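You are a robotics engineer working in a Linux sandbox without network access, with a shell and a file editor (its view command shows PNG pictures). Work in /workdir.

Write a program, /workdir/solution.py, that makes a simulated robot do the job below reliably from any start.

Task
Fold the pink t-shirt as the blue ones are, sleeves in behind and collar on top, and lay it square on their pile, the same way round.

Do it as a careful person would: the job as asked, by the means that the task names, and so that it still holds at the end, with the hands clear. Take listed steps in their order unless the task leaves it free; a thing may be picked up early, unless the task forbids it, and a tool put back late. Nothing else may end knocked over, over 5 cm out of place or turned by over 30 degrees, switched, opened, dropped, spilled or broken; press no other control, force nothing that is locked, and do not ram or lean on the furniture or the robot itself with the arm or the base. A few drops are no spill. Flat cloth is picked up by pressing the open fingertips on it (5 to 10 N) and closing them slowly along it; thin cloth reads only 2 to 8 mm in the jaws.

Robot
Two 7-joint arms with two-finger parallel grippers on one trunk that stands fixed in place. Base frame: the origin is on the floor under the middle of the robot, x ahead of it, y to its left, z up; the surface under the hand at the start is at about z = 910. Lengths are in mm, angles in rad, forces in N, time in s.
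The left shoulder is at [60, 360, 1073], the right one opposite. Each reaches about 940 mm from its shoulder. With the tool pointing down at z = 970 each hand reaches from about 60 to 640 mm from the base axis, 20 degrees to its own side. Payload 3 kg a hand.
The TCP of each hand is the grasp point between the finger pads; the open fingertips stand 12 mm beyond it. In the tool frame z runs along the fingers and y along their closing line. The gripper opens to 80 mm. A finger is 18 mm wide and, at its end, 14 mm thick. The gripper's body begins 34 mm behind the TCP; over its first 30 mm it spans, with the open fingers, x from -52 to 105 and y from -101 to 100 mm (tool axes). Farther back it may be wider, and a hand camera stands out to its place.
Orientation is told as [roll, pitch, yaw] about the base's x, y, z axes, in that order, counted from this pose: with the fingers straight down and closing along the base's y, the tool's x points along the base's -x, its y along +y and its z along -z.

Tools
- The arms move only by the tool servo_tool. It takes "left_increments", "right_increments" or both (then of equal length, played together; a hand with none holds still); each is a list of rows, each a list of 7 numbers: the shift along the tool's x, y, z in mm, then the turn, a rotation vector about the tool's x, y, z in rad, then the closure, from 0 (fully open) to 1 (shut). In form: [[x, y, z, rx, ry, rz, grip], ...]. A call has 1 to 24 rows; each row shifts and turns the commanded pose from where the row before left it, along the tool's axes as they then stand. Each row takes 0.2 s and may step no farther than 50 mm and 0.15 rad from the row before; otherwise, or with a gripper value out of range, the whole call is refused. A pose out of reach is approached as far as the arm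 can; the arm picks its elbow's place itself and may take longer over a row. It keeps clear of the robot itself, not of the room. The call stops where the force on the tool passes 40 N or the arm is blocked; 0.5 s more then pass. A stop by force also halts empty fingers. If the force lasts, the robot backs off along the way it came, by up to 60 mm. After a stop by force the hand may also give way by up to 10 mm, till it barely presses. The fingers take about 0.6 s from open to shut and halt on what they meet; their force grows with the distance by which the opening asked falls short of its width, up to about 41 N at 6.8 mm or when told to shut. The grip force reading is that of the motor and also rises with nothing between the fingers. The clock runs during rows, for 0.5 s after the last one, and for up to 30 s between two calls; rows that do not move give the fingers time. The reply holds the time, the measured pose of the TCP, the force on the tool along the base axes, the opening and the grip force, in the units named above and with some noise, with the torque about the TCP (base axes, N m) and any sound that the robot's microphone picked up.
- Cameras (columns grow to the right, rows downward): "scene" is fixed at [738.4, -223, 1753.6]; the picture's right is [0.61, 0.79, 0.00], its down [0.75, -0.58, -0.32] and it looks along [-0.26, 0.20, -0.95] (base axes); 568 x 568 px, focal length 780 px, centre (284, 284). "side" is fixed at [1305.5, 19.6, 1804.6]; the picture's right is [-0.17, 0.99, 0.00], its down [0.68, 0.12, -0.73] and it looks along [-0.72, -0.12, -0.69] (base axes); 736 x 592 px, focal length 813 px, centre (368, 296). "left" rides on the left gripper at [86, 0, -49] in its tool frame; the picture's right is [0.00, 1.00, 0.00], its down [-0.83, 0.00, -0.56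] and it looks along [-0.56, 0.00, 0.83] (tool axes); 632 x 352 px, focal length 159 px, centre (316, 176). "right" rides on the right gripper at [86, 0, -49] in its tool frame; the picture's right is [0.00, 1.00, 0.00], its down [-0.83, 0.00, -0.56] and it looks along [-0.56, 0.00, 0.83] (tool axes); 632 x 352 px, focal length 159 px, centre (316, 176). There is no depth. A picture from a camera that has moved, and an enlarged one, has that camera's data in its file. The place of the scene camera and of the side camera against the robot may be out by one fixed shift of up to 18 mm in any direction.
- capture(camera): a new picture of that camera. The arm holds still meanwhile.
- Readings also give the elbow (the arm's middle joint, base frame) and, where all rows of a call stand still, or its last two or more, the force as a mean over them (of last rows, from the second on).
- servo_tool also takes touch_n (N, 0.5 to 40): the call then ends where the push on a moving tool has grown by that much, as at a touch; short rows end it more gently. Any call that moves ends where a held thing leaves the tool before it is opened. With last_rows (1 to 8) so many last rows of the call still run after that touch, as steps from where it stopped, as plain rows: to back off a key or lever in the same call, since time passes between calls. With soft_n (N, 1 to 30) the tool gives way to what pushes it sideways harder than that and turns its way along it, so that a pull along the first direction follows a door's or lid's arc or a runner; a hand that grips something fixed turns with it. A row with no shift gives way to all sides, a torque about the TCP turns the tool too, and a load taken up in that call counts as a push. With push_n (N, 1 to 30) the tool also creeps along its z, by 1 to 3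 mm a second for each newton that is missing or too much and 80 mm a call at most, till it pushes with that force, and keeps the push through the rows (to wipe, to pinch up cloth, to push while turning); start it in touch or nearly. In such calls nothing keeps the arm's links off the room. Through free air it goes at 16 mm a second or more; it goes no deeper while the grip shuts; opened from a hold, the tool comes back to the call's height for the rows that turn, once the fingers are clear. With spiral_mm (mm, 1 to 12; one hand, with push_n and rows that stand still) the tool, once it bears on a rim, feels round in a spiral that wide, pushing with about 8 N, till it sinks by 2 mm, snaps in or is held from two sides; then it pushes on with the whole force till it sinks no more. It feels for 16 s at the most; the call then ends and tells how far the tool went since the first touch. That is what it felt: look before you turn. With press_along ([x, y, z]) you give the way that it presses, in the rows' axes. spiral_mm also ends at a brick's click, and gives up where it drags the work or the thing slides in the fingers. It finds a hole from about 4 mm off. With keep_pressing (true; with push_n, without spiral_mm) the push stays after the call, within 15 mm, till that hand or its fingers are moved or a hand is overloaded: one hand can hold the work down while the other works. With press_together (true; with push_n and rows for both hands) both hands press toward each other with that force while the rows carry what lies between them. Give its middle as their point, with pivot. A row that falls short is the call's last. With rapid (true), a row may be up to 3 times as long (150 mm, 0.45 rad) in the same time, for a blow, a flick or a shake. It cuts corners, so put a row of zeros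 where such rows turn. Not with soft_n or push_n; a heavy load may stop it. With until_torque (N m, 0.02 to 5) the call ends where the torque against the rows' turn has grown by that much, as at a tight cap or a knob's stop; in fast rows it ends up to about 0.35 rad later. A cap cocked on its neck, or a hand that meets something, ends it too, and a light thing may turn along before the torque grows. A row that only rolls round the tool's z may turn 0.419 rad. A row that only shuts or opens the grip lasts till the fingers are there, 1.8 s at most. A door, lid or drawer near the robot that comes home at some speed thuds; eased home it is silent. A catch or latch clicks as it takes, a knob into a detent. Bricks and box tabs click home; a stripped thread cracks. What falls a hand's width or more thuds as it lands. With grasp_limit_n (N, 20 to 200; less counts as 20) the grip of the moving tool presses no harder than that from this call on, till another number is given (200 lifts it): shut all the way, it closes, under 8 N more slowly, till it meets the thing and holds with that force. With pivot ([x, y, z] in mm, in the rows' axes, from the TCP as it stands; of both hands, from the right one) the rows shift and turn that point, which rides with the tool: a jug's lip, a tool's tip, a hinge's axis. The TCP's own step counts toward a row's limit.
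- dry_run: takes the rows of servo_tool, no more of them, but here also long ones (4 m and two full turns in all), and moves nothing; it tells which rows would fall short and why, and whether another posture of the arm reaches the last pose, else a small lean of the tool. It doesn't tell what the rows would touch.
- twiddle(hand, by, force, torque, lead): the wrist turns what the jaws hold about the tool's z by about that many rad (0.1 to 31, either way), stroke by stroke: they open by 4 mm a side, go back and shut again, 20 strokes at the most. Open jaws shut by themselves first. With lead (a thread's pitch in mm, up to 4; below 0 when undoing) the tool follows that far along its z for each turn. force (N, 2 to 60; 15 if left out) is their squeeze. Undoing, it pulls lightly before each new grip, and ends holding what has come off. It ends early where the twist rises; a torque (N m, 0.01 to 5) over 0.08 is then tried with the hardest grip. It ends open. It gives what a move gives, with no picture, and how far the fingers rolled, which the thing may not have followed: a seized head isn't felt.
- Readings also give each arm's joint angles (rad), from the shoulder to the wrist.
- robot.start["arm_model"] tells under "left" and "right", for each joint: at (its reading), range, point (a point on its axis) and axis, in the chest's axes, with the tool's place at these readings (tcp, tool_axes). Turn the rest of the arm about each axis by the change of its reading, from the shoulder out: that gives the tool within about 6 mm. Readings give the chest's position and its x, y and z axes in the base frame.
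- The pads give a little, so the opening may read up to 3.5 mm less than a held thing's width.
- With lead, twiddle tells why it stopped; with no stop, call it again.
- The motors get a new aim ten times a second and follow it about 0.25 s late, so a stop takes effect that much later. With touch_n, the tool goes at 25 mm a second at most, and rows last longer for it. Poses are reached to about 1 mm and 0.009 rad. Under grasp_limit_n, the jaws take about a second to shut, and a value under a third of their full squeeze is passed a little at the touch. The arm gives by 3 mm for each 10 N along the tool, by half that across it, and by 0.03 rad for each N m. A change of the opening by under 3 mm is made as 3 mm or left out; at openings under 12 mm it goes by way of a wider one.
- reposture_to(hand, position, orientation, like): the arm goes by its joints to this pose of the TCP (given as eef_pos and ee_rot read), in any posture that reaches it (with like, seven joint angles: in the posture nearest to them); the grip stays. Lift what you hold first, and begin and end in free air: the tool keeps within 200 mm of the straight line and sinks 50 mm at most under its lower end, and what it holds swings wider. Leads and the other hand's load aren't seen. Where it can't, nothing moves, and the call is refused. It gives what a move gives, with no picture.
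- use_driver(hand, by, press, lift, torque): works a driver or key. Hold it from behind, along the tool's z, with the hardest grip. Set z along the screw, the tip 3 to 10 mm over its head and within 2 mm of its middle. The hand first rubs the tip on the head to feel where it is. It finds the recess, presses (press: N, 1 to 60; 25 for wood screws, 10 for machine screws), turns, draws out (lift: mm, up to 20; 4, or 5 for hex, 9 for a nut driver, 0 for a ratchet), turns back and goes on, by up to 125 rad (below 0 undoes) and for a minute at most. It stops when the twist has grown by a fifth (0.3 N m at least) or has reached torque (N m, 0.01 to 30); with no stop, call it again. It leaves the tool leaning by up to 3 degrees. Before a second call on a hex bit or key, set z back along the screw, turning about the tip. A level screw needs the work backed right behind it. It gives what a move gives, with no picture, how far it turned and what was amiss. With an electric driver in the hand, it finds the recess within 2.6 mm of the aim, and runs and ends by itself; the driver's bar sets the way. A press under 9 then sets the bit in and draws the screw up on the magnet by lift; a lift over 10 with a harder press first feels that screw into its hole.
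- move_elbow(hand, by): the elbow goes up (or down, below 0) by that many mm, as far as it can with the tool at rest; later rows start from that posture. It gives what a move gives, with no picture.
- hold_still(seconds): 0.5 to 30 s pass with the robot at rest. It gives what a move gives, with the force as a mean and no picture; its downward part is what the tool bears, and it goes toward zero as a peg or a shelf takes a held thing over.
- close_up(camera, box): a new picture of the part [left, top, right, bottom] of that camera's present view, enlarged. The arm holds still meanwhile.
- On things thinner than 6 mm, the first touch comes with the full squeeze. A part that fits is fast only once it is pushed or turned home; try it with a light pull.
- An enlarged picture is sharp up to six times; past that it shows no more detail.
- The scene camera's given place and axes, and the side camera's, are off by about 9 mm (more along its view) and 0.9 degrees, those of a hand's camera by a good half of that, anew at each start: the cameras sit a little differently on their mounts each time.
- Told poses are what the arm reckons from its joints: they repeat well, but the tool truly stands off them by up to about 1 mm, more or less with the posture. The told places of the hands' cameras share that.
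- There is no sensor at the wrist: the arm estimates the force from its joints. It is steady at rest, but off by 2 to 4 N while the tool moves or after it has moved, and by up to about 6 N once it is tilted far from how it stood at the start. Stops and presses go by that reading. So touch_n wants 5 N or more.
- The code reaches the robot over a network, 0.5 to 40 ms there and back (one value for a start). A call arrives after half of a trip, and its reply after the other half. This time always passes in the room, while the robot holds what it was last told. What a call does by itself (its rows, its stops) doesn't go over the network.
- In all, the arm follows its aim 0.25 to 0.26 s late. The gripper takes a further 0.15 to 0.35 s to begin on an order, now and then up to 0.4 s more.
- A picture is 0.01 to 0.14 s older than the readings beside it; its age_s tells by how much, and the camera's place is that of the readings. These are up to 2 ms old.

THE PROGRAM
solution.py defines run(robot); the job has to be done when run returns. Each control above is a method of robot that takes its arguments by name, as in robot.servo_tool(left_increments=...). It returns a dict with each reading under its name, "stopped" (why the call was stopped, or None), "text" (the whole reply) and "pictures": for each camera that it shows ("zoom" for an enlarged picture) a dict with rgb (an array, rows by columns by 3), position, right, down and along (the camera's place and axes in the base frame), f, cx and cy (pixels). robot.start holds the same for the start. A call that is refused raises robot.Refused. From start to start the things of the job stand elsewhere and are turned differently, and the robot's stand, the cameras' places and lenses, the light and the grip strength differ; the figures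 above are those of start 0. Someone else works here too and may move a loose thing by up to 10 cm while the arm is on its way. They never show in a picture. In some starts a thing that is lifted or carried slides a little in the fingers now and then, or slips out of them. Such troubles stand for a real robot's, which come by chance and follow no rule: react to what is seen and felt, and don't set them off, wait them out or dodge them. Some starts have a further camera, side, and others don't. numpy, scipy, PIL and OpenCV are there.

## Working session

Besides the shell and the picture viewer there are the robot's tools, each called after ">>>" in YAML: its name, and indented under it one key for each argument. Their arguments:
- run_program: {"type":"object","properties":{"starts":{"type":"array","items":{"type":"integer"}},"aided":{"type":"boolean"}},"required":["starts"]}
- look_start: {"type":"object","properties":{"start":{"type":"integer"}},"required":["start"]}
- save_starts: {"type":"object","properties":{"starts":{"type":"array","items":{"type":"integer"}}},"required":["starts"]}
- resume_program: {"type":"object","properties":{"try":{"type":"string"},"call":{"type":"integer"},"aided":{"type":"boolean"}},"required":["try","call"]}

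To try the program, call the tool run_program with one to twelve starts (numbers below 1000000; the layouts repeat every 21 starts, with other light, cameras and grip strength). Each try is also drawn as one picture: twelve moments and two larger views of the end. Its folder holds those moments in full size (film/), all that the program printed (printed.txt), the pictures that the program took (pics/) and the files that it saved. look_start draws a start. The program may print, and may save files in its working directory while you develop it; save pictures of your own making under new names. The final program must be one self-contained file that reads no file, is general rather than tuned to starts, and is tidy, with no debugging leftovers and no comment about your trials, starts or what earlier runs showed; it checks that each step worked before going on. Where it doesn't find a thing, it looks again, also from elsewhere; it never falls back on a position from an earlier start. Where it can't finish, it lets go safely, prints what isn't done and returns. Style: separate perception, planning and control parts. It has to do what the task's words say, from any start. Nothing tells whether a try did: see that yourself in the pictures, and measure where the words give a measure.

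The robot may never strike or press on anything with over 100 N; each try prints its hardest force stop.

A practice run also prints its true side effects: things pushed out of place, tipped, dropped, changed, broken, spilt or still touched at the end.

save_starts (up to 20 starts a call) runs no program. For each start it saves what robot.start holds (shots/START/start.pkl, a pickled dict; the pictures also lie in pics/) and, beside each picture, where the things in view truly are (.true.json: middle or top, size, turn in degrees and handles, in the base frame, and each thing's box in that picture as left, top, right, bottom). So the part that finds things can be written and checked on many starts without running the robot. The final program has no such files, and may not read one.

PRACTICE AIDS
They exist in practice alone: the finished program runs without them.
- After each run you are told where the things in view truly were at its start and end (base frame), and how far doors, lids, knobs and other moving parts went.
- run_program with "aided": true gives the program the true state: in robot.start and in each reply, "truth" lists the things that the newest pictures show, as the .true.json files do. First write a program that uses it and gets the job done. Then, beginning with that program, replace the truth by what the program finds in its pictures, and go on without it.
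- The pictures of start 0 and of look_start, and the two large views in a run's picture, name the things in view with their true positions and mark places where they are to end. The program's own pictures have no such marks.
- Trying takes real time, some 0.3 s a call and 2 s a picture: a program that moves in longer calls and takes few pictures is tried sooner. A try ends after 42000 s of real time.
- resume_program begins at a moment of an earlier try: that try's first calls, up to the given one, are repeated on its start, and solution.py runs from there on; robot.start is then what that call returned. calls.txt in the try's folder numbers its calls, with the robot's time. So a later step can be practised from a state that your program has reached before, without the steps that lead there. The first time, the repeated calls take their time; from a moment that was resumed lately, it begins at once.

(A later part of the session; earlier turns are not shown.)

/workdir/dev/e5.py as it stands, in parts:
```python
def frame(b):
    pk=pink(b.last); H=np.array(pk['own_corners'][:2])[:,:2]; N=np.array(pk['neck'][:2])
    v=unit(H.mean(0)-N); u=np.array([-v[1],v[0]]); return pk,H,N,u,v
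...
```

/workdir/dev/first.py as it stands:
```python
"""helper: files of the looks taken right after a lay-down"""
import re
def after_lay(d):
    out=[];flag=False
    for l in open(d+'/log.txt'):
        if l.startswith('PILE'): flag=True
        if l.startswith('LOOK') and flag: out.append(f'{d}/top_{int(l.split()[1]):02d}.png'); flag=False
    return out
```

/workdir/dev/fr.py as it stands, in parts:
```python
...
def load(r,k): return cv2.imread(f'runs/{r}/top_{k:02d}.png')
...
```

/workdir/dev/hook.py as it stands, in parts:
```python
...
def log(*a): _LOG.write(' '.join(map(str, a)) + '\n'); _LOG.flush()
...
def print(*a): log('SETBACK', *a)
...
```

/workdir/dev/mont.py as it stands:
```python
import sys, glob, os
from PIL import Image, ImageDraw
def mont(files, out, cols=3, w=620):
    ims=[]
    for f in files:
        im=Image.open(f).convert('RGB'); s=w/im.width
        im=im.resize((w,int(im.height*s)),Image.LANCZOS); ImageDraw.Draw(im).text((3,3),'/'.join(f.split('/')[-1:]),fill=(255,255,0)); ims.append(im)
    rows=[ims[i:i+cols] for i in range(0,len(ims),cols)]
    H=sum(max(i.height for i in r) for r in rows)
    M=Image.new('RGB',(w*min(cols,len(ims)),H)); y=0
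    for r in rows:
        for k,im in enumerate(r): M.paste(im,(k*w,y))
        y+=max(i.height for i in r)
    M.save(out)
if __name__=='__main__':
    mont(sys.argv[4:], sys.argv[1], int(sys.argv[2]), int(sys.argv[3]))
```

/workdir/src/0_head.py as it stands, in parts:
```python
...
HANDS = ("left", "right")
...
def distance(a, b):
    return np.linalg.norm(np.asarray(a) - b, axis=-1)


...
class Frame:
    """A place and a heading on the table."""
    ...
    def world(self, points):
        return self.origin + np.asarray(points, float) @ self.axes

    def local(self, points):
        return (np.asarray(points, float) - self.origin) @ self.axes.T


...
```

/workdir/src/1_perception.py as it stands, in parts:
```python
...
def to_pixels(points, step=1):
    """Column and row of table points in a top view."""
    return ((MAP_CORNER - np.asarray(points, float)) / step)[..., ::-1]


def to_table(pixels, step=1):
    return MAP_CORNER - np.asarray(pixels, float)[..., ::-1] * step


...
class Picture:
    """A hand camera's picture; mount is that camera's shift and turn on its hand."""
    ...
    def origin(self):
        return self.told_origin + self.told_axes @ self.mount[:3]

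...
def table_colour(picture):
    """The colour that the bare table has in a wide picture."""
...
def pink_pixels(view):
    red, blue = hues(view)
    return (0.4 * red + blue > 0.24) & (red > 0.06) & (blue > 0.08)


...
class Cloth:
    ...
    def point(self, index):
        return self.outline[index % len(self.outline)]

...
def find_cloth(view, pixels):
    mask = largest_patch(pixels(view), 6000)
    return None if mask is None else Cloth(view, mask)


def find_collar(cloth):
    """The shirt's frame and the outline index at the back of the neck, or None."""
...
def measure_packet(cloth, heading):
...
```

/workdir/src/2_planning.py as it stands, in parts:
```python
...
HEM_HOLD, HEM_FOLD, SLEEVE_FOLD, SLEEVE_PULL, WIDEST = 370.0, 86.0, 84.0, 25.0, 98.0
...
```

```bash
cd /workdir && ls runs/018_start12 | tr '\n' ' '; ls runs/018_start12/pics | wc -l; ls runs/018_start12/film; sed -n 1,200p runs/018_start12/log.txt | grep -v -E "look/|survey|hover" | cut -c1-170 | tail -48
```

```text
calls.txt film film.png log.txt pics pile_135.png printed.txt snap1_l.png snap1_r.png snap1_s.png solution.py top_01.pkl top_01.png top_02.pkl top_02.png top_03.pkl top_03.png top_04.pkl top_04.png top_05.pkl top_05.png top_06.pkl top_06.png top_07.pkl top_07.png top_08.pkl top_08.png top_09.pkl top_09.png 130
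00_0s.png
01_20s.png
02_32s.png
03_50s.png
04_76s.png
05_88s.png
06_108s.png
07_123s.png
08_145s.png
09_173s.png
10_199s.png
11_223s.png
STILL True 0.95 0.0
83[take/pinch] t=129.4 w=2007  |l [432, 341, 1251] F[1, 1, 1] 32.0 |r [780, -214, 931] F[-1, 0, 0] 44.0 
84[take/pinch] t=130.5 w=2021  |l [432, 341, 1251] F[2, 1, 1] 32.0 |r [781, -213, 925] F[-2, 1, 6] 44.0 
85[take/pinch] t=134.1 w=2080  |l [432, 341, 1251] F[1, 1, 1] 32.0 |r [774, -195, 925] F[0, 0, 8] 2.4 
86[flip_edge/carry] t=136.7 w=2124  |l [432, 341, 1251] F[1, 1, 1] 32.0 |r [746, -129, 936] F[-2, 2, 1] 2.4 
87[flip_edge/release] t=139.2 w=2165  |l [433, 341, 1251] F[1, 0, 0] 32.0 |r [730, -92, 1030] F[-1, 1, -1] 32.4 
88[look_at_shirt/look] t=140.9 w=2173  |l [430, 340, 1250] F[2, 0, -1] 32.0 |r [522, -136, 1294] F[0, 2, -1] 80.0 
LOOK 6 call 91 area 113252 collar True hem False flat False {'collar': 9, 'side': 89, 'corner': 95, 'hem': 38} 183.0 (0.74, 944.0)
STILL True 1.0 0.0
94[take/pinch] t=144.7 w=2187  |l [388, -24, 931] F[2, 0, 1] 44.0 |r [429, -519, 1251] F[1, 1, 2] 32.0 
95[take/pinch] t=145.8 w=2206  |l [388, -24, 925] F[1, 1, 2] 44.0 |r [430, -519, 1251] F[0, 1, 1] 32.0 
96[take/pinch] t=148.9 w=2273  |l [396, -42, 924] F[2, 4, 6] 4.0 |r [430, -519, 1251] F[0, 2, -2] 32.0 
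97[flip_edge/carry] t=151.4 w=2323  |l [403, -165, 937] F[1, 2, 1] 4.0 |r [430, -519, 1251] F[-1, 3, -2] 32.0 
98[flip_edge/release] t=154.2 w=2369  |l [418, -202, 1032] F[1, 0, 0] 32.0 |r [430, -519, 1251] F[0, 2, -1] 32.0 
STILL True 1.0 0.0
101[take/pinch] t=157.9 w=2385  |l [429, 340, 1250] F[0, 0, 0] 32.0 |r [534, -332, 930] F[0, 1, 0] 44.0 
102[take/pinch] t=159.1 w=2405  |l [429, 340, 1250] F[0, 0, 0] 32.0 |r [535, -332, 927] F[0, 1, 8] 44.0 
103[take/pinch] t=161.9 w=2469  |l [430, 340, 1250] F[0, 0, 0] 32.0 |r [529, -314, 927] F[0, -3, 8] 3.2 
104[flip_edge/carry] t=164.5 w=2532  |l [430, 340, 1250] F[0, 0, 0] 32.0 |r [451, -214, 937] F[1, 1, 2] 3.2 
105[flip_edge/release] t=167.0 w=2600  |l [430, 340, 1250] F[2, 0, 1] 32.0 |r [436, -176, 1031] F[-1, 1, -1] 32.0 
106[look_at_shirt/look] t=168.3 w=2614  |l [430, 340, 1250] F[2, 0, 1] 32.0 |r [504, -136, 1296] F[0, 2, -1] 80.0 
LOOK 7 call 109 area 74472 collar True hem False flat False {'collar': 48, 'side': 132, 'corner': 137, 'hem': 89} 94.0 (0.5, 948.0)
STILL True 1.0 0.0
STILL True 1.0 0.0
113[take/pinch] t=172.3 w=2635  |l [713, 6, 934] F[1, -1, 0] 50.0 |r [758, -136, 935] F[-1, 2, -2] 50.0 
114[take/pinch] t=173.4 w=2658  |l [713, 4, 928] F[0, 0, 3] 50.0 |r [757, -135, 927] F[1, 0, 4] 50.0 
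115[take/pinch] t=176.5 w=2742  |l [694, -5, 927] F[4, 2, 7] 7.2 |r [737, -142, 926] F[4, 3, 8] 6.8 
116[fold_in_half/carry] t=181.0 w=2868  |l [376, -131, 947] F[2, -1, 1] 6.4 |r [431, -267, 948] F[2, 2, 0] 4.0 
117[fold_in_half/release] t=188.3 w=3051  |l [340, -134, 1040] F[2, 0, 0] 32.0 |r [402, -287, 1041] F[1, 2, 0] 32.0 
118[look_at_pile/look] t=190.3 w=3056  |l [453, 180, 1295] F[0, 2, 1] 80.0 |r [431, -520, 1250] F[-1, 2, -2] 32.0 
122[look_at_shirt/look] t=194.7 w=3069  |l [429, 340, 1249] F[1, 0, 1] 32.0 |r [453, -170, 1295] F[-1, 1, -2] 80.0 
LOOK 8 call 125 area 37330 collar True hem False flat False {'collar': 0, 'side': 0, 'corner': 0, 'hem': 0} -inf (0.26, 964.0)
STILL True 1.0 0.0
STILL True 1.0 0.0
129[take/pinch] t=198.7 w=3099  |l [511, -72, 935] F[2, 1, 2] 50.0 |r [567, -215, 936] F[0, 1, 1] 50.0 
130[take/pinch] t=199.8 w=3129  |l [510, -73, 932] F[1, 1, 4] 50.0 |r [567, -215, 932] F[0, 2, 4] 50.0 
131[take/pinch] t=202.9 w=3250  |l [493, -81, 931] F[2, 2, 9] 8.4 |r [548, -222, 929] F[2, 2, 7] 6.8 
132[take_packet/carry] t=204.1 w=3300  |l [474, -86, 997] F[1, 0, 0] 8.0 |r [533, -229, 996] F[0, 1, -1] 6.4 
LENGTH 236.8697987648904
133[put_on_pile/carry] t=206.8 w=3381  |l [374, -127, 1192] F[2, 0, 0] 8.0 |r [433, -269, 1192] F[-1, 3, -2] 6.4 
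134[put_on_pile/carry] t=210.3 w=3474  |l [599, 260, 1188] F[1, -1, 0] 8.0 |r [600, 108, 1188] F[-2, 1, 0] 6.4 
PILE [0.9 2. ] -0.466 None
136[put_on_pile/carry] t=214.3 w=3597  |l [390, 256, 984] F[2, 0, 2] 8.0 |r [394, 104, 983] F[2, 1, 0] 6.4 
137[put_on_pile/release] t=217.1 w=3670  |l [359, 262, 1076] F[2, 2, -1] 32.0 |r [364, 93, 1075] F[0, 1, 0] 31.6 
141[look_at_shirt/look] t=219.3 w=3676  |l [453, 181, 1295] F[0, 1, -2] 79.6 |r [430, -520, 1249] F[-1, 3, -2] 31.6 
LOOK 9 call 144 area 41020 collar True hem False flat False {'collar': 0, 'side': 0, 'corner': 0, 'hem': 0} -inf (0.29, 996.0)
SETBACK The pink t-shirt is folded and lies on the pile.
145[_run_code/stand_clear] t=222.7 w=3683  |l [429, 340, 1249] F[2, 0, 1] 32.0 |r [430, -520, 1250] F[0, 0, -2] 31.6 
```

```bash
cd /workdir && ls runs/018_start12/pics | grep png | tr '\n' ' ' | cut -c1-1500; python3 -c "
from PIL import Image
for f in ['runs/018_start12/film/06_108s.png','runs/018_start12/film.png','runs/018_start12/snap1_s.png']: print(Image.open(f).size)"; grep -E "LOOK|STILL" runs/018_start16/log.txt | head -12 | cut -c1-60;  ls runs/018_start16/pics | grep png | head -50 | tr '\n' ' '
```

```text
000_left.png 000_right.png 000_scene.png 000_side.png 002_left.png 003_right.png 005_left.png 006_right.png 008_left.png 009_right.png 012_left.png 013_zoom.png 014_zoom.png 017_right.png 019_right.png 020_zoom.png 022_right.png 032_right.png 033_zoom.png 034_zoom.png 037_right.png 046_right.png 047_zoom.png 048_zoom.png 050_left.png 051_right.png 064_right.png 065_zoom.png 066_zoom.png 069_left.png 070_right.png 083_right.png 084_zoom.png 085_zoom.png 086_zoom.png 087_zoom.png 088_zoom.png 089_zoom.png 092_left.png 100_right.png 109_right.png 110_zoom.png 111_zoom.png 113_left.png 122_right.png 130_right.png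 131_zoom.png 132_zoom.png 134_left.png 135_right.png 144_left.png 145_zoom.png 146_zoom.png 148_right.png 149_zoom.png 150_zoom.png 152_left.png 153_right.png 162_right.png 165_left.png 166_right.png 167_side.png 169_left.png 170_zoom.png 171_zoom.png 
(640, 400)
(1280, 1000)
(736, 592)
LOOK 1 call 21 area 29906 collar False hem False flat False 
STILL True 0.98 0.0
LOOK 2 call 32 area 57483 collar True hem False flat False {
STILL True 1.0 0.0
STILL True 1.0 0.0
LOOK 3 call 46 area 110034 collar False hem True flat False 
STILL True 1.0 0.0
STILL True 1.0 0.0
LOOK 4 call 64 area 144648 collar True hem False flat True {
STILL True 1.0 0.0
STILL True 1.0 0.0
LOOK 5 call 84 area 120203 collar True hem False flat False 
000_left.png 000_right.png 000_scene.png 000_side.png 002_left.png 003_right.png 005_left.png 006_right.png 009_left.png 010_right.png 013_left.png 015_left.png 016_zoom.png 017_zoom.png 020_right.png 022_right.png 023_zoom.png 024_zoom.png 026_right.png 035_right.png 036_zoom.png 037_zoom.png 040_left.png 041_right.png 053_right.png 054_zoom.png 055_zoom.png 058_left.png 059_right.png 070_right.png 071_zoom.png 072_zoom.png 073_zoom.png 074_zoom.png 075_zoom.png 076_zoom.png 079_left.png 088_right.png 096_right.png 097_zoom.png 098_zoom.png 099_zoom.png 100_zoom.png 103_left.png 111_right.png 120_right.png 121_zoom.png 122_zoom.png 127_right.png 128_zoom.png 
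```

```bash
cd /workdir && python3 dev/mont.py tmp/b.png 3 632 runs/018_start16/pics/079_left.png runs/018_start16/pics/088_right.png runs/018_start16/pics/103_left.png runs/018_start12/pics/092_left.png runs/018_start12/pics/134_left.png runs/018_start12/pics/135_right.png runs/018_start12/pics/152_left.png runs/018_start12/pics/153_right.png runs/018_start12/pics/162_right.png
```

```text
(no output)
```

View /workdir/tmp/b.png

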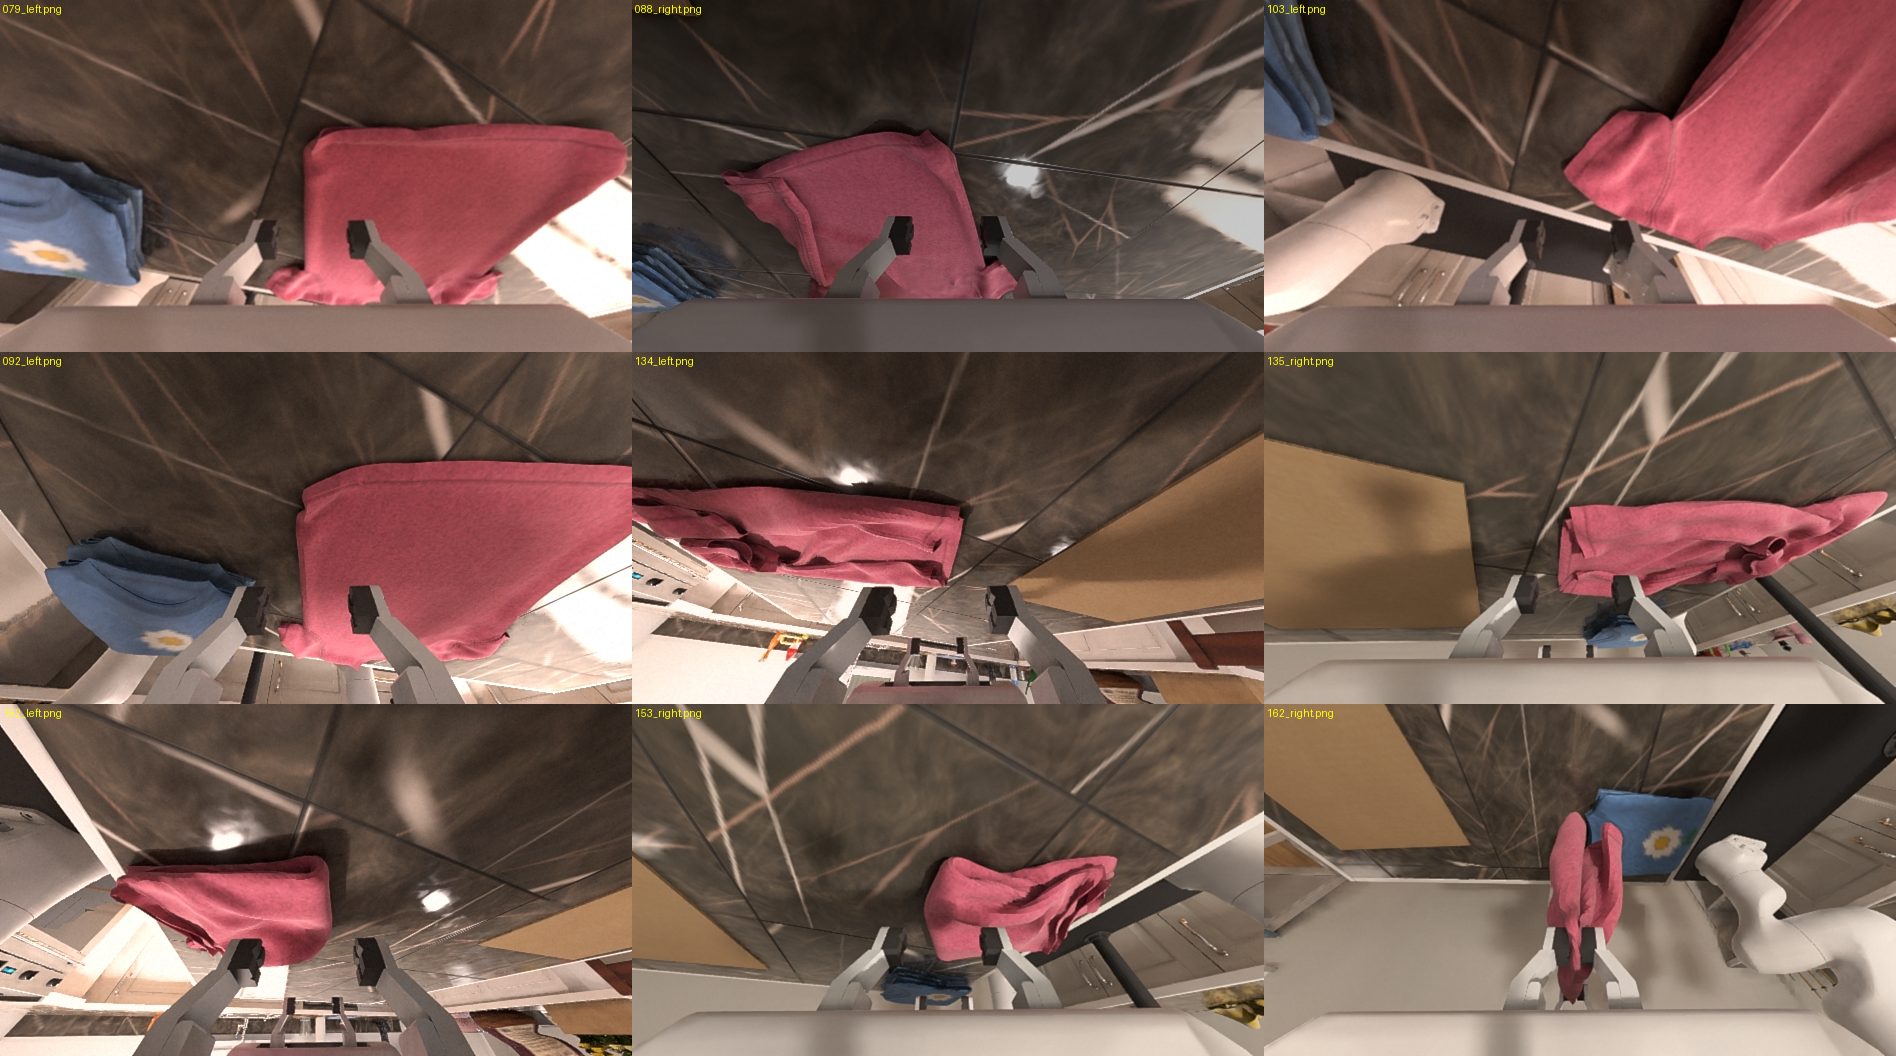

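```bash
cd /workdir && HW=170 python3 dev/fr.py 6 1.08 018s1:1,2 018s4:1,2 018s7:1,2 018s12:1,2 018s16:1,2 018s18:1,2
```

```text
(no output)
```

View /workdir/tmp/a.png

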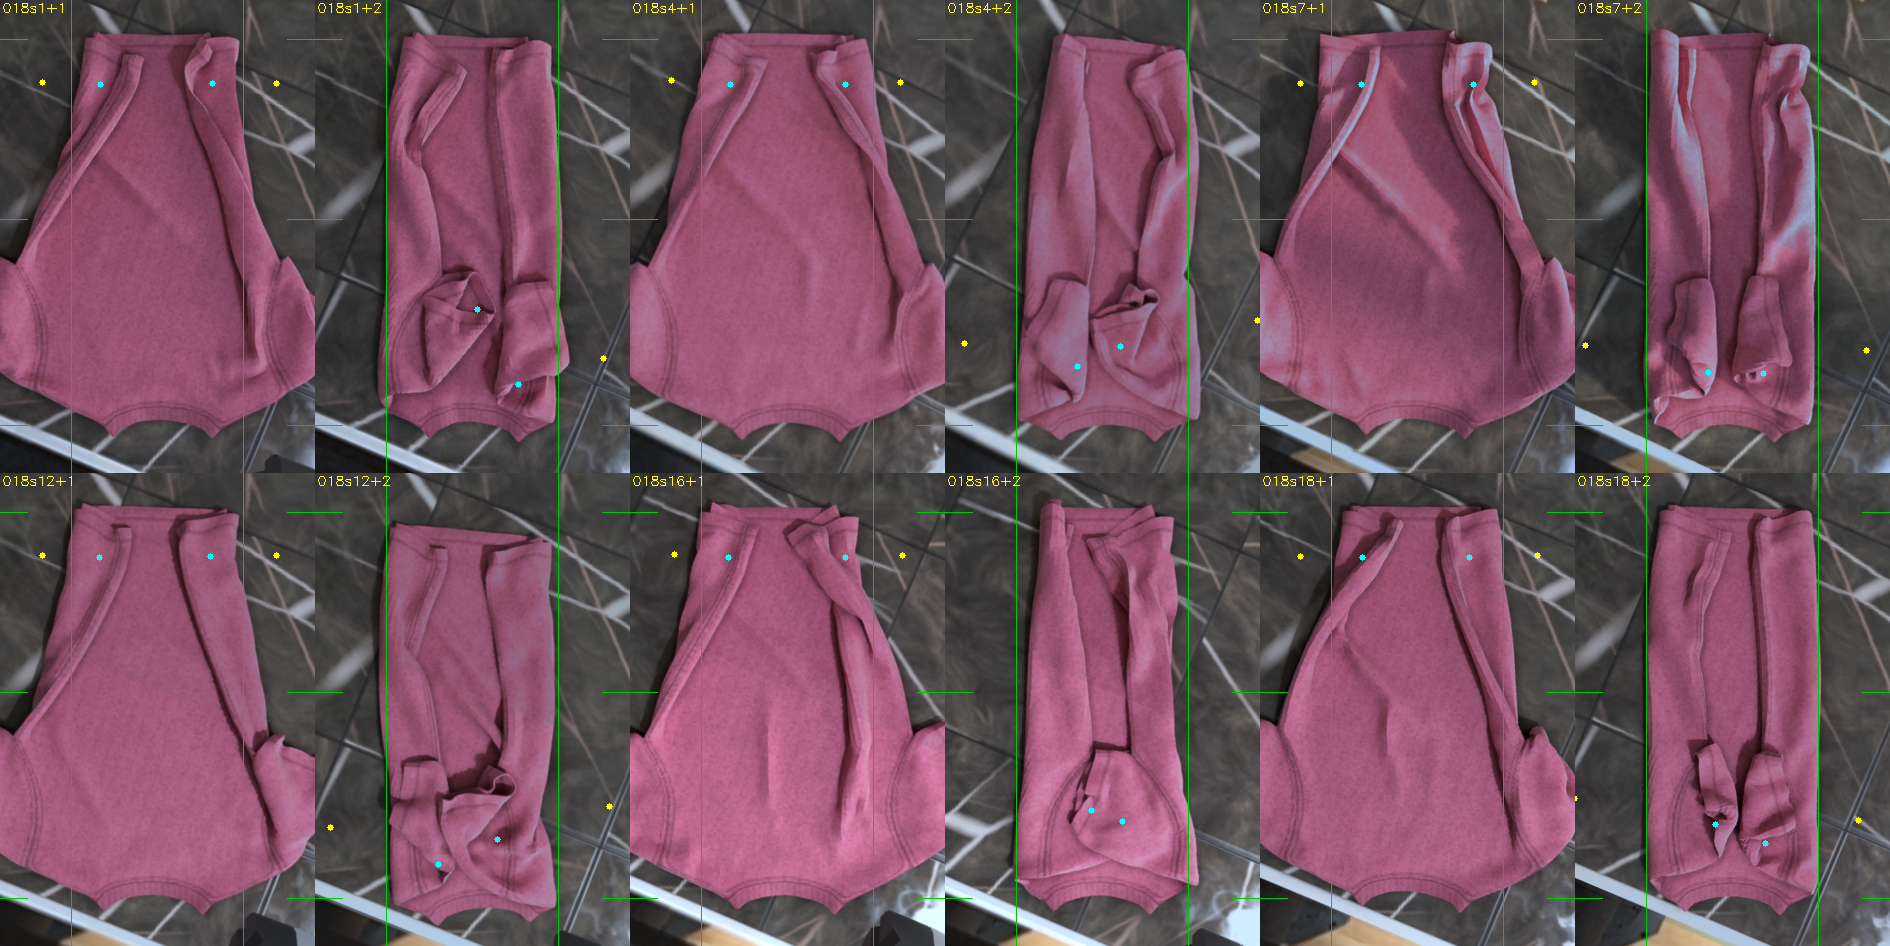

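```bash
cd /workdir && python3 dev/seq.py 190 10 620 $(ls runs/018_start7/top_*.png | tail -n +10 | head -20) $(ls runs/018_start13/top_*.png | tail -n +11) - - $(ls runs/018_start15/top_*.png | tail -n +12| head -20) $(ls runs/018_start16/top_*.png | tail -n +10 | head -20); grep -n "STILL False" -B3 -A3 runs/018_start13/log.txt | head -12 | cut -c1-200; ls runs/018_start13/still*
```

```text
79-107[look_at_shirt/look] t=184.1 w=2882  |l [430, 341, 1250] F[-1, 0, -1] 31.7 |r [479, -253, 1294] F[0, 2, -1] 79.9 
80-LOOK 7 call 110 area 115992 collar True hem False flat False {'collar': 16, 'side': 84, 'corner': 89, 'hem': 39} 183.0 (0.75, 946.0)
81-111[take/hover] t=186.9 w=2889  |l [347, -154, 1003] F[-1, 2, -2] 43.6 |r [430, -520, 1248] F[0, 2, -2] 32.0 
82:STILL False 0.01 0.0
83-113[take/pinch] t=188.2 w=2896  |l [344, -153, 930] F[-1, 2, -1] 43.6 |r [429, -519, 1248] F[0, 2, -1] 32.0 
84-114[take/pinch] t=189.3 w=2913  |l [344, -153, 924] F[0, 1, 4] 43.6 |r [429, -519, 1248] F[0, 2, -1] 32.0 
85-115[take/pinch] t=192.2 w=2972  |l [354, -172, 924] F[-2, 3, 7] 4.3 |r [429, -519, 1248] F[0, 1, -2] 32.0 
--
124-164[look_at_shirt/look] t=273.9 w=4113  |l [458, 110, 1294] F[1, 0, -2] 79.9 |r [430, -521, 1249] F[0, 1, -1] 31.7 
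125-LOOK 11 call 167 area 52975 collar True hem False flat False {'collar': 716, 'side': 833, 'corner': 0, 'hem': 0} -inf (0.29, 990.0)
126-168[take/hover] t=276.9 w=4118  |l [561, 236, 1002] F[0, 1, -1] 47.9 |r [594, 8, 999] F[2, 1, -3] 47.5 
127:STILL False 0.0 0.0
runs/018_start13/still_112.png
runs/018_start13/still_169.png
runs/018_start13/still_170.png
```

View /workdir/tmp/a.png

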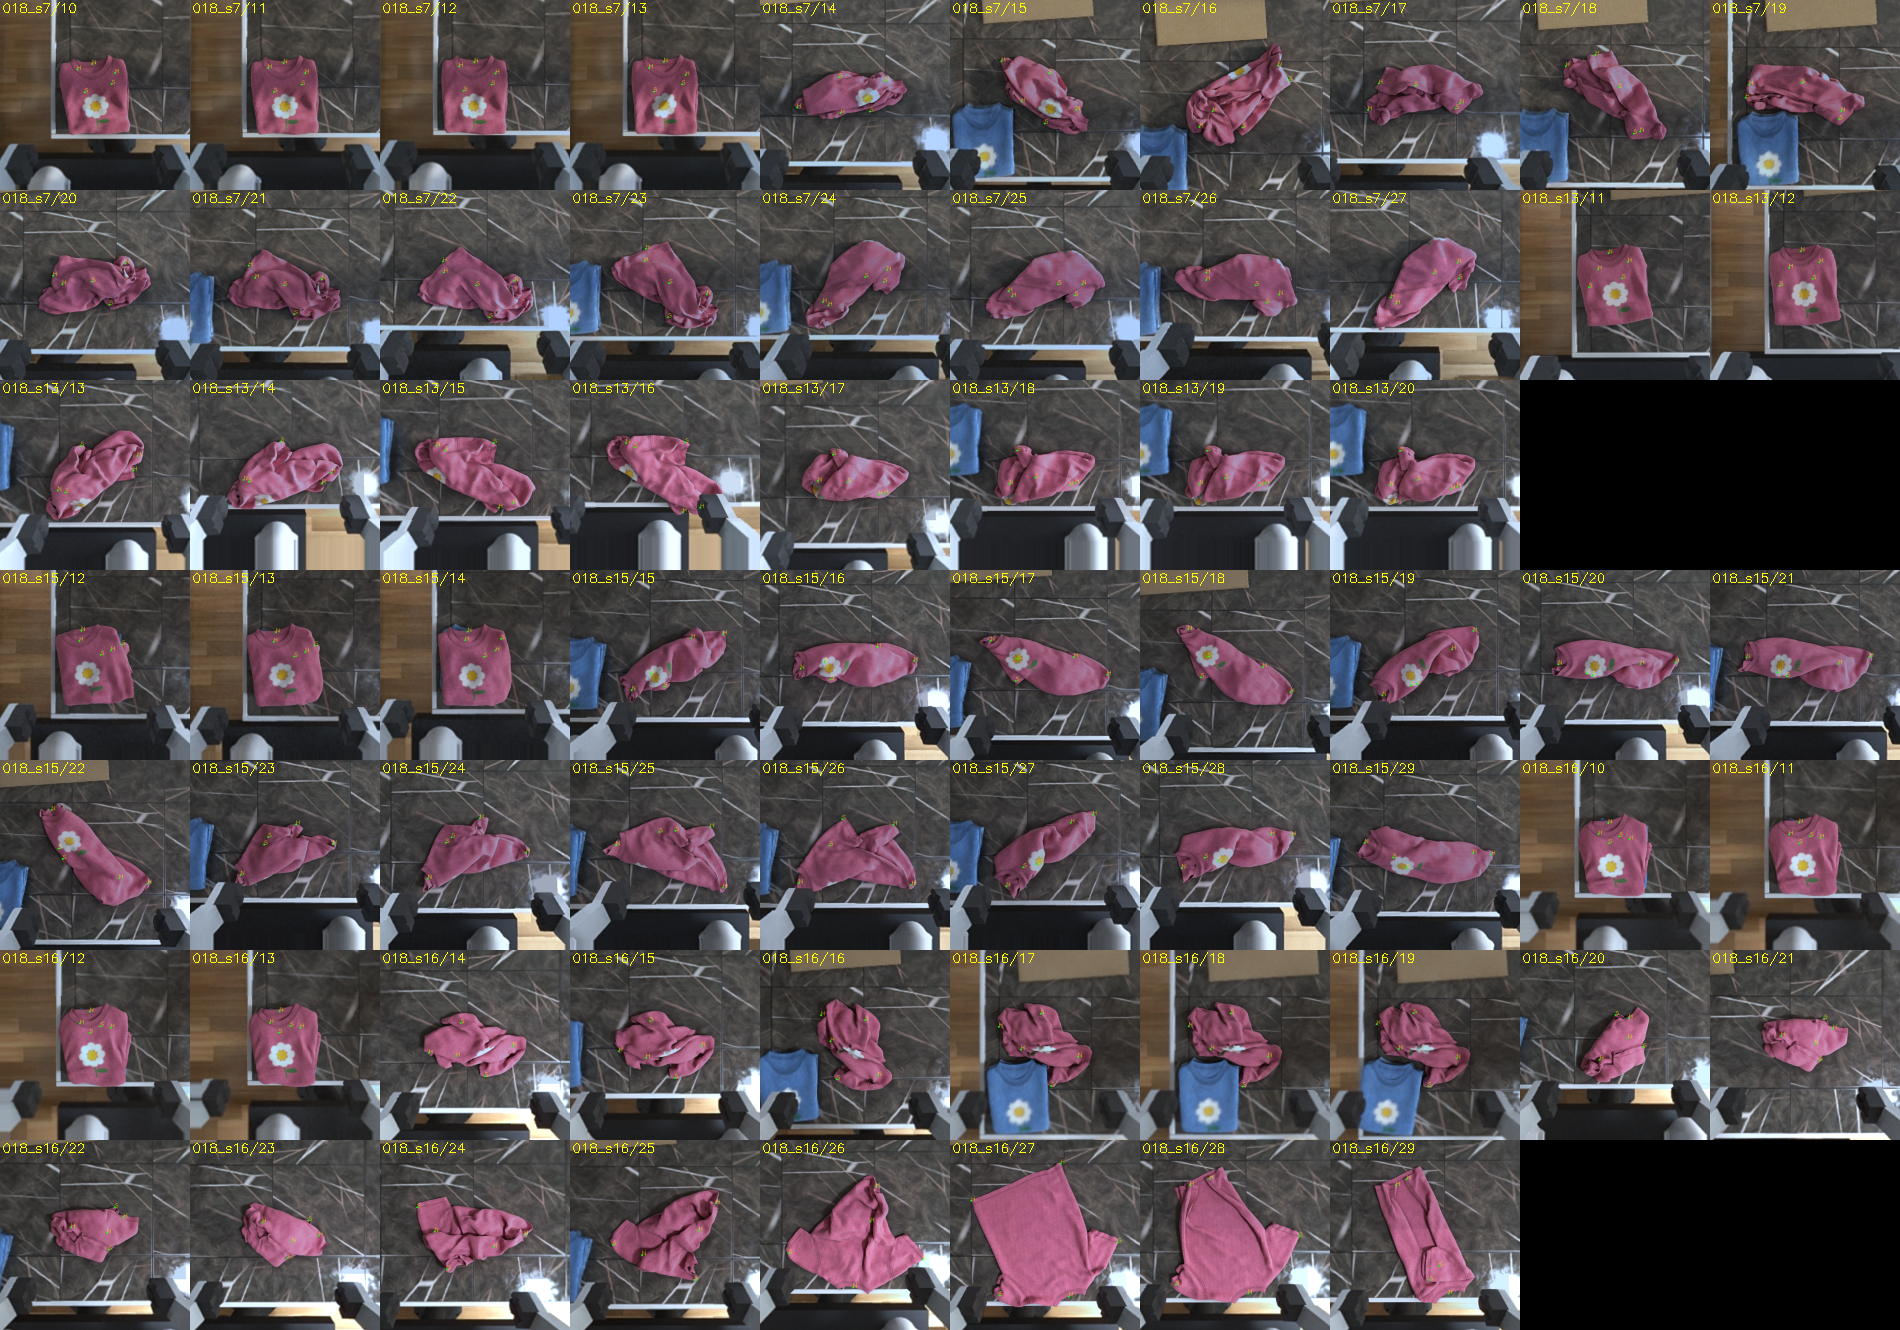

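```bash
cd /workdir && grep -E "ROOM" runs/018_start16/log.txt | cut -c1-400; grep -E "stopped|SETBACK" -B1 runs/018_start16/log.txt | grep -v -E "^--|SETBACK|STILL" | sed -E 's/stopped in (row [0-9]+ \([a-z]+) hand\): the force on the tool passed its limit at ([0-9]+ N)[^|]*/STOP \1 \2 /' | cut -c1-170 | tail -22; echo; grep -v "look/" runs/018_start13/log.txt | tail -22 | cut -c1-330
```

```text
ROOM 909.8296769091212 951.8296769091212 Packet(frame=Frame(origin=array([464.2117589 , 306.92319474]), heading=np.float64(-0.007618893968103016)), length=np.float64(226.75112776167293), width=181.5, flower=array([-45.35271966,   1.1443968 ])) edge Frame(origin=array([334.14807765, 217.03961668]), heading=np.float64(-5.551115123125783e-17)) place Frame(origin=array([ 382.14807765, -220.        ]),
LOOK 9 call 143 area 40936 collar False hem False flat False {'collar': 0, 'side': 0, 'corner': 0, 'hem': 0} -inf (0.28, 991.0)
150[take/pinch] t=216.5 w=3438 STOP row 3 (left 49 N |l [494, 217, 973] F[0, 1, 5] 51.7 |r [430, -520, 1250] F[2, 2, 0] 32.0 ['stops so far: 1, the hardest at 49 N', 'sto
160[take/pinch] t=226.7 w=3591  |l [506, 432, 923] F[-1, 0, 4] 0.0 |r [551, 211, 923] F[0, 0, 8] 0.0 ['stops so far: 1, the hardest at 49 N']
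171[take/pinch] t=242.8 w=3789  |l [504, 436, 923] F[0, 0, 4] 0.0 |r [547, 217, 923] F[-2, -2, 9] 0.0 ['stops so far: 1, the hardest at 49 N']
172[let_go/release] t=244.4 w=3819 STOP row 1 (left 73 N |l [502, 437, 923] F[1, 0, 1] 22.1 |r [549, 217, 923] F[0, 1, 3] 31.7 ['stops so far: 2, the hardest at 73 N', 's
234[take/pinch] t=360.2 w=5056 STOP row 3 (right 40 N |l [749, 306, 951] F[0, 1, -1] 48.1 |r [589, 298, 962] F[2, 1, 2] 48.1 ['stops so far: 3, the hardest at 73 N', 'sto
244[take/pinch] t=378.8 w=5288  |l [746, 305, 927] F[2, 0, 7] 4.9 |r [586, 296, 960] F[0, 0, 8] 0.0 ['stops so far: 3, the hardest at 73 N']
245[spread/let_go] t=380.7 w=5376  |l [745, 306, 989] F[0, 1, -1] 4.9 |r [594, 301, 986] F[0, 0, -1] 0.0 ['stops so far: 3, the hardest at 73 N']
246[spread/let_go] t=381.8 w=5426 STOP row 2 (right 40 N |l [745, 306, 941] F[0, 2, 1] 4.9 |r [596, 302, 961] F[1, 0, 5] 7.8 ['the left forearm leant on something, up to 
270[take/pinch] t=427.0 w=6423  |l [429, 340, 1251] F[1, 0, 0] 32.0 |r [546, -63, 934] F[2, 1, 7] 52.0 ['stops so far: 4, the hardest at 73 N']
271[take/pinch] t=430.5 w=6563 stopped in row 7 (right hand): the held thing left the tool; the commanded pose is now the measured one |l [429, 340, 1251] F[1, 0, 0] 32.0
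LOOK 32 call 437 area 43263 collar True hem False flat False {'collar': 0, 'side': 0, 'corner': 0, 'hem': 0} -inf (0.3, 991.0)

262[take/pinch] t=429.9 w=5650  |l [430, 340, 1250] F[0, 2, -2] 31.7 |r [315, -84, 935] F[-1, 1, 1] 51.8 
263[take/pinch] t=439.2 w=6018  |l [430, 340, 1250] F[0, 2, -2] 31.7 |r [316, -85, 930] F[1, 1, 7] 6.1 
264[drag/carry] t=440.5 w=6065  |l [430, 340, 1250] F[0, 2, -2] 31.7 |r [316, -79, 936] F[0, 2, -2] 3.6 ['right hand out of reach, approached as far as the arm can: row 1 (row 1: joint 2, 7 at its end (1 is at the shoulder); short by 20.0 mm and 0.017 rad)']
SETBACK Looking again: a move fell short.
265[spread/let_go] t=441.4 w=6093  |l [430, 340, 1250] F[0, 2, -2] 31.7 |r [314, -83, 993] F[1, 1, -3] 3.6 
266[spread/let_go] t=442.6 w=6117  |l [430, 340, 1250] F[0, 2, -2] 31.7 |r [315, -84, 932] F[0, 1, 1] 3.6 
267[let_go/release] t=445.1 w=6167  |l [430, 340, 1250] F[0, 1, -2] 31.7 |r [315, -80, 1022] F[2, 2, -2] 31.7 
268[look_at_shirt/look] t=449.2 w=6178  |l [430, 340, 1250] F[0, 2, 0] 31.7 |r [453, -164, 1293] F[1, 1, -3] 77.8 
LOOK 20 call 270 area 41092 collar False hem False flat False {'collar': 91, 'side': 215, 'corner': 241, 'hem': 208} 63.0 (0.27, 974.0)
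271[take/hover] t=452.0 w=6185  |l [430, 340, 1250] F[-1, 2, -2] 31.7 |r [321, -82, 1002] F[0, 1, -2] 51.8 
STILL True 0.98 0.0
273[take/pinch] t=453.1 w=6196  |l [429, 340, 1250] F[-1, 2, -1] 31.7 |r [320, -82, 931] F[2, 1, 2] 51.8 
274[take/pinch] t=454.3 w=6219  |l [430, 340, 1250] F[-1, 2, -1] 31.7 |r [321, -82, 930] F[-1, -1, 5] 51.8 
275[take/pinch] t=462.2 w=6508  |l [430, 340, 1250] F[0, 1, -1] 31.7 |r [321, -82, 929] F[2, 3, 7] 6.1 
276[drag/carry] t=464.5 w=6592  |l [430, 340, 1250] F[0, 1, -1] 31.7 |r [332, 139, 929] F[1, 2, 0] 4.0 
277[drag/release] t=467.2 w=6696  |l [430, 340, 1250] F[0, 2, -2] 31.7 |r [332, 138, 1017] F[1, 1, -2] 31.7 
278[look_at_shirt/look] t=469.5 w=6762  |l [430, 340, 1250] F[-1, 1, -2] 31.7 |r [452, -44, 1296] F[1, 2, -2] 79.9 
280[look_at_shirt/look] t=470.5 w=6778  |l [430, 340, 1251] F[0, 1, -1] 31.7 |r [551, -101, 1293] F[0, 1, -3] 79.9 
282[look_at_shirt/look] t=472.7 w=6825  |l [430, 341, 1250] F[0, 1, -2] 31.7 |r [552, -450, 1292] F[0, 2, -2] 79.9 
284[look_at_shirt/look] t=474.6 w=6867  |l [502, 250, 1294] F[1, 2, 0] 79.6 |r [430, -520, 1250] F[0, 2, -2] 32.0 
SETBACK Not done: the pink t-shirt was not found.
286[_run_code/stand_clear] t=478.6 w=6930  |l [430, 338, 1249] F[0, 0, 0] 32.4 |r [430, -520, 1250] F[0, 0, -1] 32.0 
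```

```bash
cd /workdir && python3 - <<'E'
import cv2,numpy as np,glob,os
a=cv2.imread('runs/018_start13/still_112.png'); b=cv2.imread('runs/018_start13/top_07.png')
def c(im): 
    im=im.copy(); cv2.circle(im,(600+153,1150-344),48,(0,255,0),1); return im[560:960,550:950]
p=[cv2.resize(cv2.imread(glob.glob(f'runs/018_start{s}/pile_*.png')[0])[450:900,200:650],(400,400)) for s in (12,4)]
cv2.imwrite('tmp/b.png',np.hstack([c(a),c(b)]+p))
E
cat runs/018_start*/log.txt | grep "^STILL" | awk '{print $3}' | sort -n | head -30 | tr '\n' ' '; cat runs/018_start*/log.txt | grep "^STILL" | awk '{print $4}' | sort -n | tail -10 | tr '\n' ' '
```

```text
0.0 0.0 0.0 0.0 0.0 0.0 0.0 0.0 0.0 0.01 0.11 0.17 0.26 0.74 0.81 0.81 0.84 0.86 0.92 0.92 0.93 0.93 0.94 0.94 0.95 0.95 0.95 0.95 0.96 0.96 0.0 0.0 0.0 0.02 0.03 0.04 0.04 0.09 0.14 0.17 
```

View /workdir/tmp/b.png

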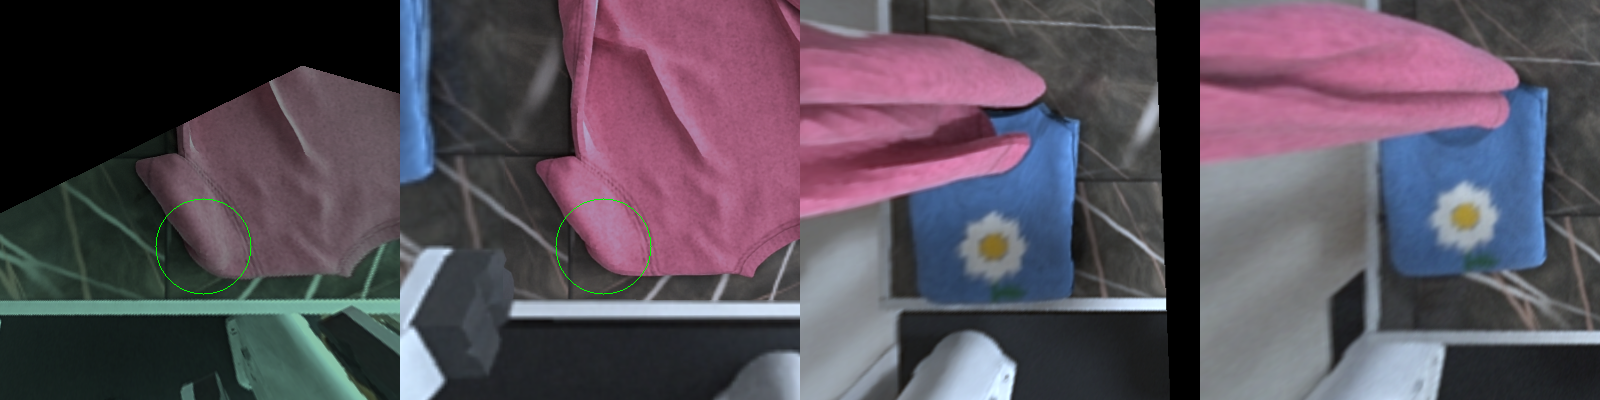

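```bash
cd /workdir
cat > dev/t1.py <<'E'
import sys,pickle,glob,json,re
exec(''.join(open(f'src/{n}.py').read() for n in('0_head','1_perception')))
def pic(f,mounts):
    d=json.load(open(f[:-4]+'.json')); d['rgb']=cv2.imread(f)[...,::-1]; h='left' if 'left' in f else 'right'
    return Picture(h,d,mounts[h])
for s in (13,7,1):
    d=f'runs/018_start{s}'; m=pickle.load(open(d+'/top_01.pkl','rb'))['mounts']
    for h in HANDS:
        out=[]
        for f in sorted(glob.glob(d+f'/pics/*_{h}.png'))[:16]:
            p=pic(f,m); c=table_colour(p); out.append(f'{p.origin[2]-910:.0f}:{np.log(c[0]/c[1]):.2f},{np.log(c[2]/c[1]):.2f},{c[1]:.0f}')
        print(s,h,' '.join(out))
E
python3 dev/t1.py
```

```text
13 left 404:0.01,-0.02,81 325:0.00,-0.02,111 286:0.02,-0.02,81 464:0.01,-0.03,90 462:0.01,-0.03,89 461:0.01,-0.03,88 122:-0.03,0.02,128 122:-0.02,0.01,113 121:-0.00,-0.00,122 139:0.01,-0.01,121 131:0.33,0.14,104 114:-0.02,0.02,125 462:0.01,-0.03,93 115:-0.04,0.02,129 193:-0.05,0.03,136 461:0.01,-0.03,84
13 right 341:0.09,-0.08,74 338:0.10,-0.09,58 300:0.09,-0.08,73 478:0.10,-0.09,76 474:0.09,-0.08,71 144:0.07,-0.05,83 475:0.09,-0.09,78 143:0.07,-0.06,91 474:0.09,-0.09,78 136:0.09,-0.08,95 475:0.09,-0.09,77 135:0.09,-0.08,93 473:0.09,-0.09,82 137:0.09,-0.08,91 474:0.09,-0.09,75 145:0.08,-0.07,101
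7 left 412:0.14,-0.16,91 331:0.10,-0.13,109 293:0.14,-0.15,84 472:0.15,-0.17,82 464:0.15,-0.17,80 126:0.07,-0.09,129 125:0.08,-0.09,133 134:0.08,-0.10,131 134:0.11,-0.13,59 111:0.07,-0.09,144 463:0.15,-0.18,82 116:0.06,-0.08,139 196:0.06,-0.09,151 464:0.16,-0.18,80 465:0.16,-0.18,77 126:0.08,-0.10,158
7 right 324:0.14,-0.17,107 327:0.16,-0.19,95 289:0.15,-0.18,85 465:0.17,-0.20,91 458:0.16,-0.19,97 458:0.16,-0.18,95 132:0.15,-0.18,95 457:0.16,-0.20,98 132:0.15,-0.18,97 457:0.16,-0.19,97 127:0.15,-0.18,97 459:0.17,-0.20,95 125:0.14,-0.17,99 457:0.16,-0.20,105 130:0.11,-0.13,126 458:0.16,-0.20,104
1 left 377:0.12,-0.12,80 343:0.10,-0.10,121 304:0.12,-0.12,85 482:0.12,-0.12,87 480:0.13,-0.12,91 127:0.09,-0.08,145 141:0.10,-0.08,109 150:0.09,-0.07,92 148:0.11,-0.11,69 125:0.07,-0.07,135 478:0.13,-0.13,89 130:0.08,-0.08,130 210:0.08,-0.09,147 479:0.13,-0.13,87
1 right 353:0.11,-0.12,69 329:0.11,-0.12,65 291:0.12,-0.12,72 466:0.12,-0.13,75 461:0.11,-0.12,76 136:0.10,-0.11,72 461:0.11,-0.13,78 130:0.10,-0.11,95 462:0.11,-0.13,76 130:0.10,-0.11,68 462:0.11,-0.13,82 137:0.07,-0.07,101 460:0.11,-0.13,75 138:0.10,-0.10,83 461:0.11,-0.13,71 461:0.11,-0.13,76
```

```bash
cd /workdir && cat > dev/t2.py <<'E'
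import sys,pickle,glob,json,re
from multiprocessing import Pool
exec(''.join(open(f'src/{n}.py').read() for n in('0_head','1_perception')))
def one(f):
    c=find_cloth(cv2.imread(f)[...,::-1].astype('f4'),pink_pixels); k=find_collar(c)
    if not k: return None
    q=k[0].local(c.point(np.array([k[1]-135,k[1]+135])))
    return f,int(c.area),np.abs(q[:,1]).min().round(),q[:,0].max().round()
fs=[f for r in('016','017','018') for f in glob.glob(f'runs/{r}_start*/top_*.png')]
R=[r for r in Pool(8).map(one,fs) if r]
early=[r for r in R if int(r[0][-6:-4])<=3 and r[1]<95000]; late=[r for r in R if int(r[0][-6:-4])>5 and r[1]<85000]
print('early',sorted((int(r[2]),int(r[3])) for r in early)[:12],max(r[3] for r in early),len(early))
print('late',sorted((int(r[2]),int(r[3])) for r in late)[-12:],len(late))
E
python3 dev/t2.py; nproc
```

```text
early [(112, 36), (113, 36), (114, 31), (114, 33), (114, 33), (114, 33), (114, 34), (114, 35), (114, 35), (115, 32), (115, 32), (115, 33)] 36.0 56
late [(104, 30), (104, 34), (104, 34), (106, 29), (106, 36), (107, 26), (108, 31), (108, 38), (109, 29), (110, 30), (110, 33), (112, 33)] 108
2
```

```bash
cd /workdir && sed -i 's/k\[1\]-135,k\[1\]+135/k[1]-160,k[1]+160/; s/Pool(8)/Pool(2)/' dev/t2.py && python3 dev/t2.py; cat > dev/t3.py <<'E'
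import sys,pickle,glob,json,re
from first import after_lay
exec(''.join(open(f'src/{n}.py').read() for n in('0_head','1_perception')))
fs=[f for d in sorted(glob.glob('runs/018_start*')) for f in after_lay(d)]+[sorted(glob.glob(d+'/top_*.png'))[-1] for r in('016','017') for d in sorted(glob.glob(f'runs/{r}_start*'))]
o=[]
for f in fs:
    p=pickle.load(open(f[:-4]+'.pkl','rb')); F=Frame(*p['pile'][:2]); im=cv2.imread(f)
    c=find_cloth(im[...,::-1].astype('f4'),pink_pixels)
    if c is None or distance(c.centre,F.origin)>60: continue
    k=measure_packet(c,F.heading)
    plain = ndimage.minimum_filter(pink_pixels(c.view) & (c.depth > 8), 13).astype(np.float32)
    shade = np.log(c.view[..., 0] + 10) * plain
    G=lambda size:cv2.GaussianBlur(shade, (0, 0), size) / (cv2.GaussianBlur(plain, (0, 0), size) + 1e-6)
    spots = np.argwhere(plain); below = k.frame.local(to_table(spots[:, ::-1]))[:, 0] < k.length / 2 - 80; ix=tuple(spots[below].T)
    a=((G(1.5)-G(8))[ix]<-0.08).mean(); b=((G(1.2)-G(3.5))[ix]<-0.06).mean()
    s=G(1.5); valley=np.max([np.minimum(np.roll(s,d,(0,1)),np.roll(s,(-d[0],-d[1]),(0,1)))-s for d in((6,0),(0,6),(4,4),(4,-4))],0); v=(valley[ix]>0.08).mean()
    U,V=np.meshgrid(np.arange(130,-130,-1.3),np.arange(140,-140,-1.3)); P=to_pixels(F.world(np.dstack([V,U]))).astype('f4'); w=cv2.remap(im,P[...,0],P[...,1],1)
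    cv2.putText(w,f'{f[5:8]}s{f.split("start")[1].split("/")[0]} {1000*a:.0f} {1000*b:.0f} {1000*v:.0f}',(2,12),0,.45,(0,255,255)); o.append((v,w))
o=[w for v,w in sorted(o,key=lambda t:t[0])]; cols=9
o+=[o[0]*0]*(-len(o)%cols); cv2.imwrite('tmp/a.png',np.vstack([np.hstack(o[k:k+cols]) for k in range(0,len(o),cols)]))
E
python3 dev/t3.py
```

```text
early [(126, 49), (131, 51), (131, 52), (132, 41), (132, 48), (132, 49), (132, 50), (132, 52), (133, 41), (133, 42), (133, 45), (133, 46)] 52.0 56
late [(106, 59), (107, 58), (107, 61), (108, 53), (108, 62), (109, 54), (110, 51), (112, 62), (113, 55), (113, 58), (117, 54), (118, 57)] 108
```

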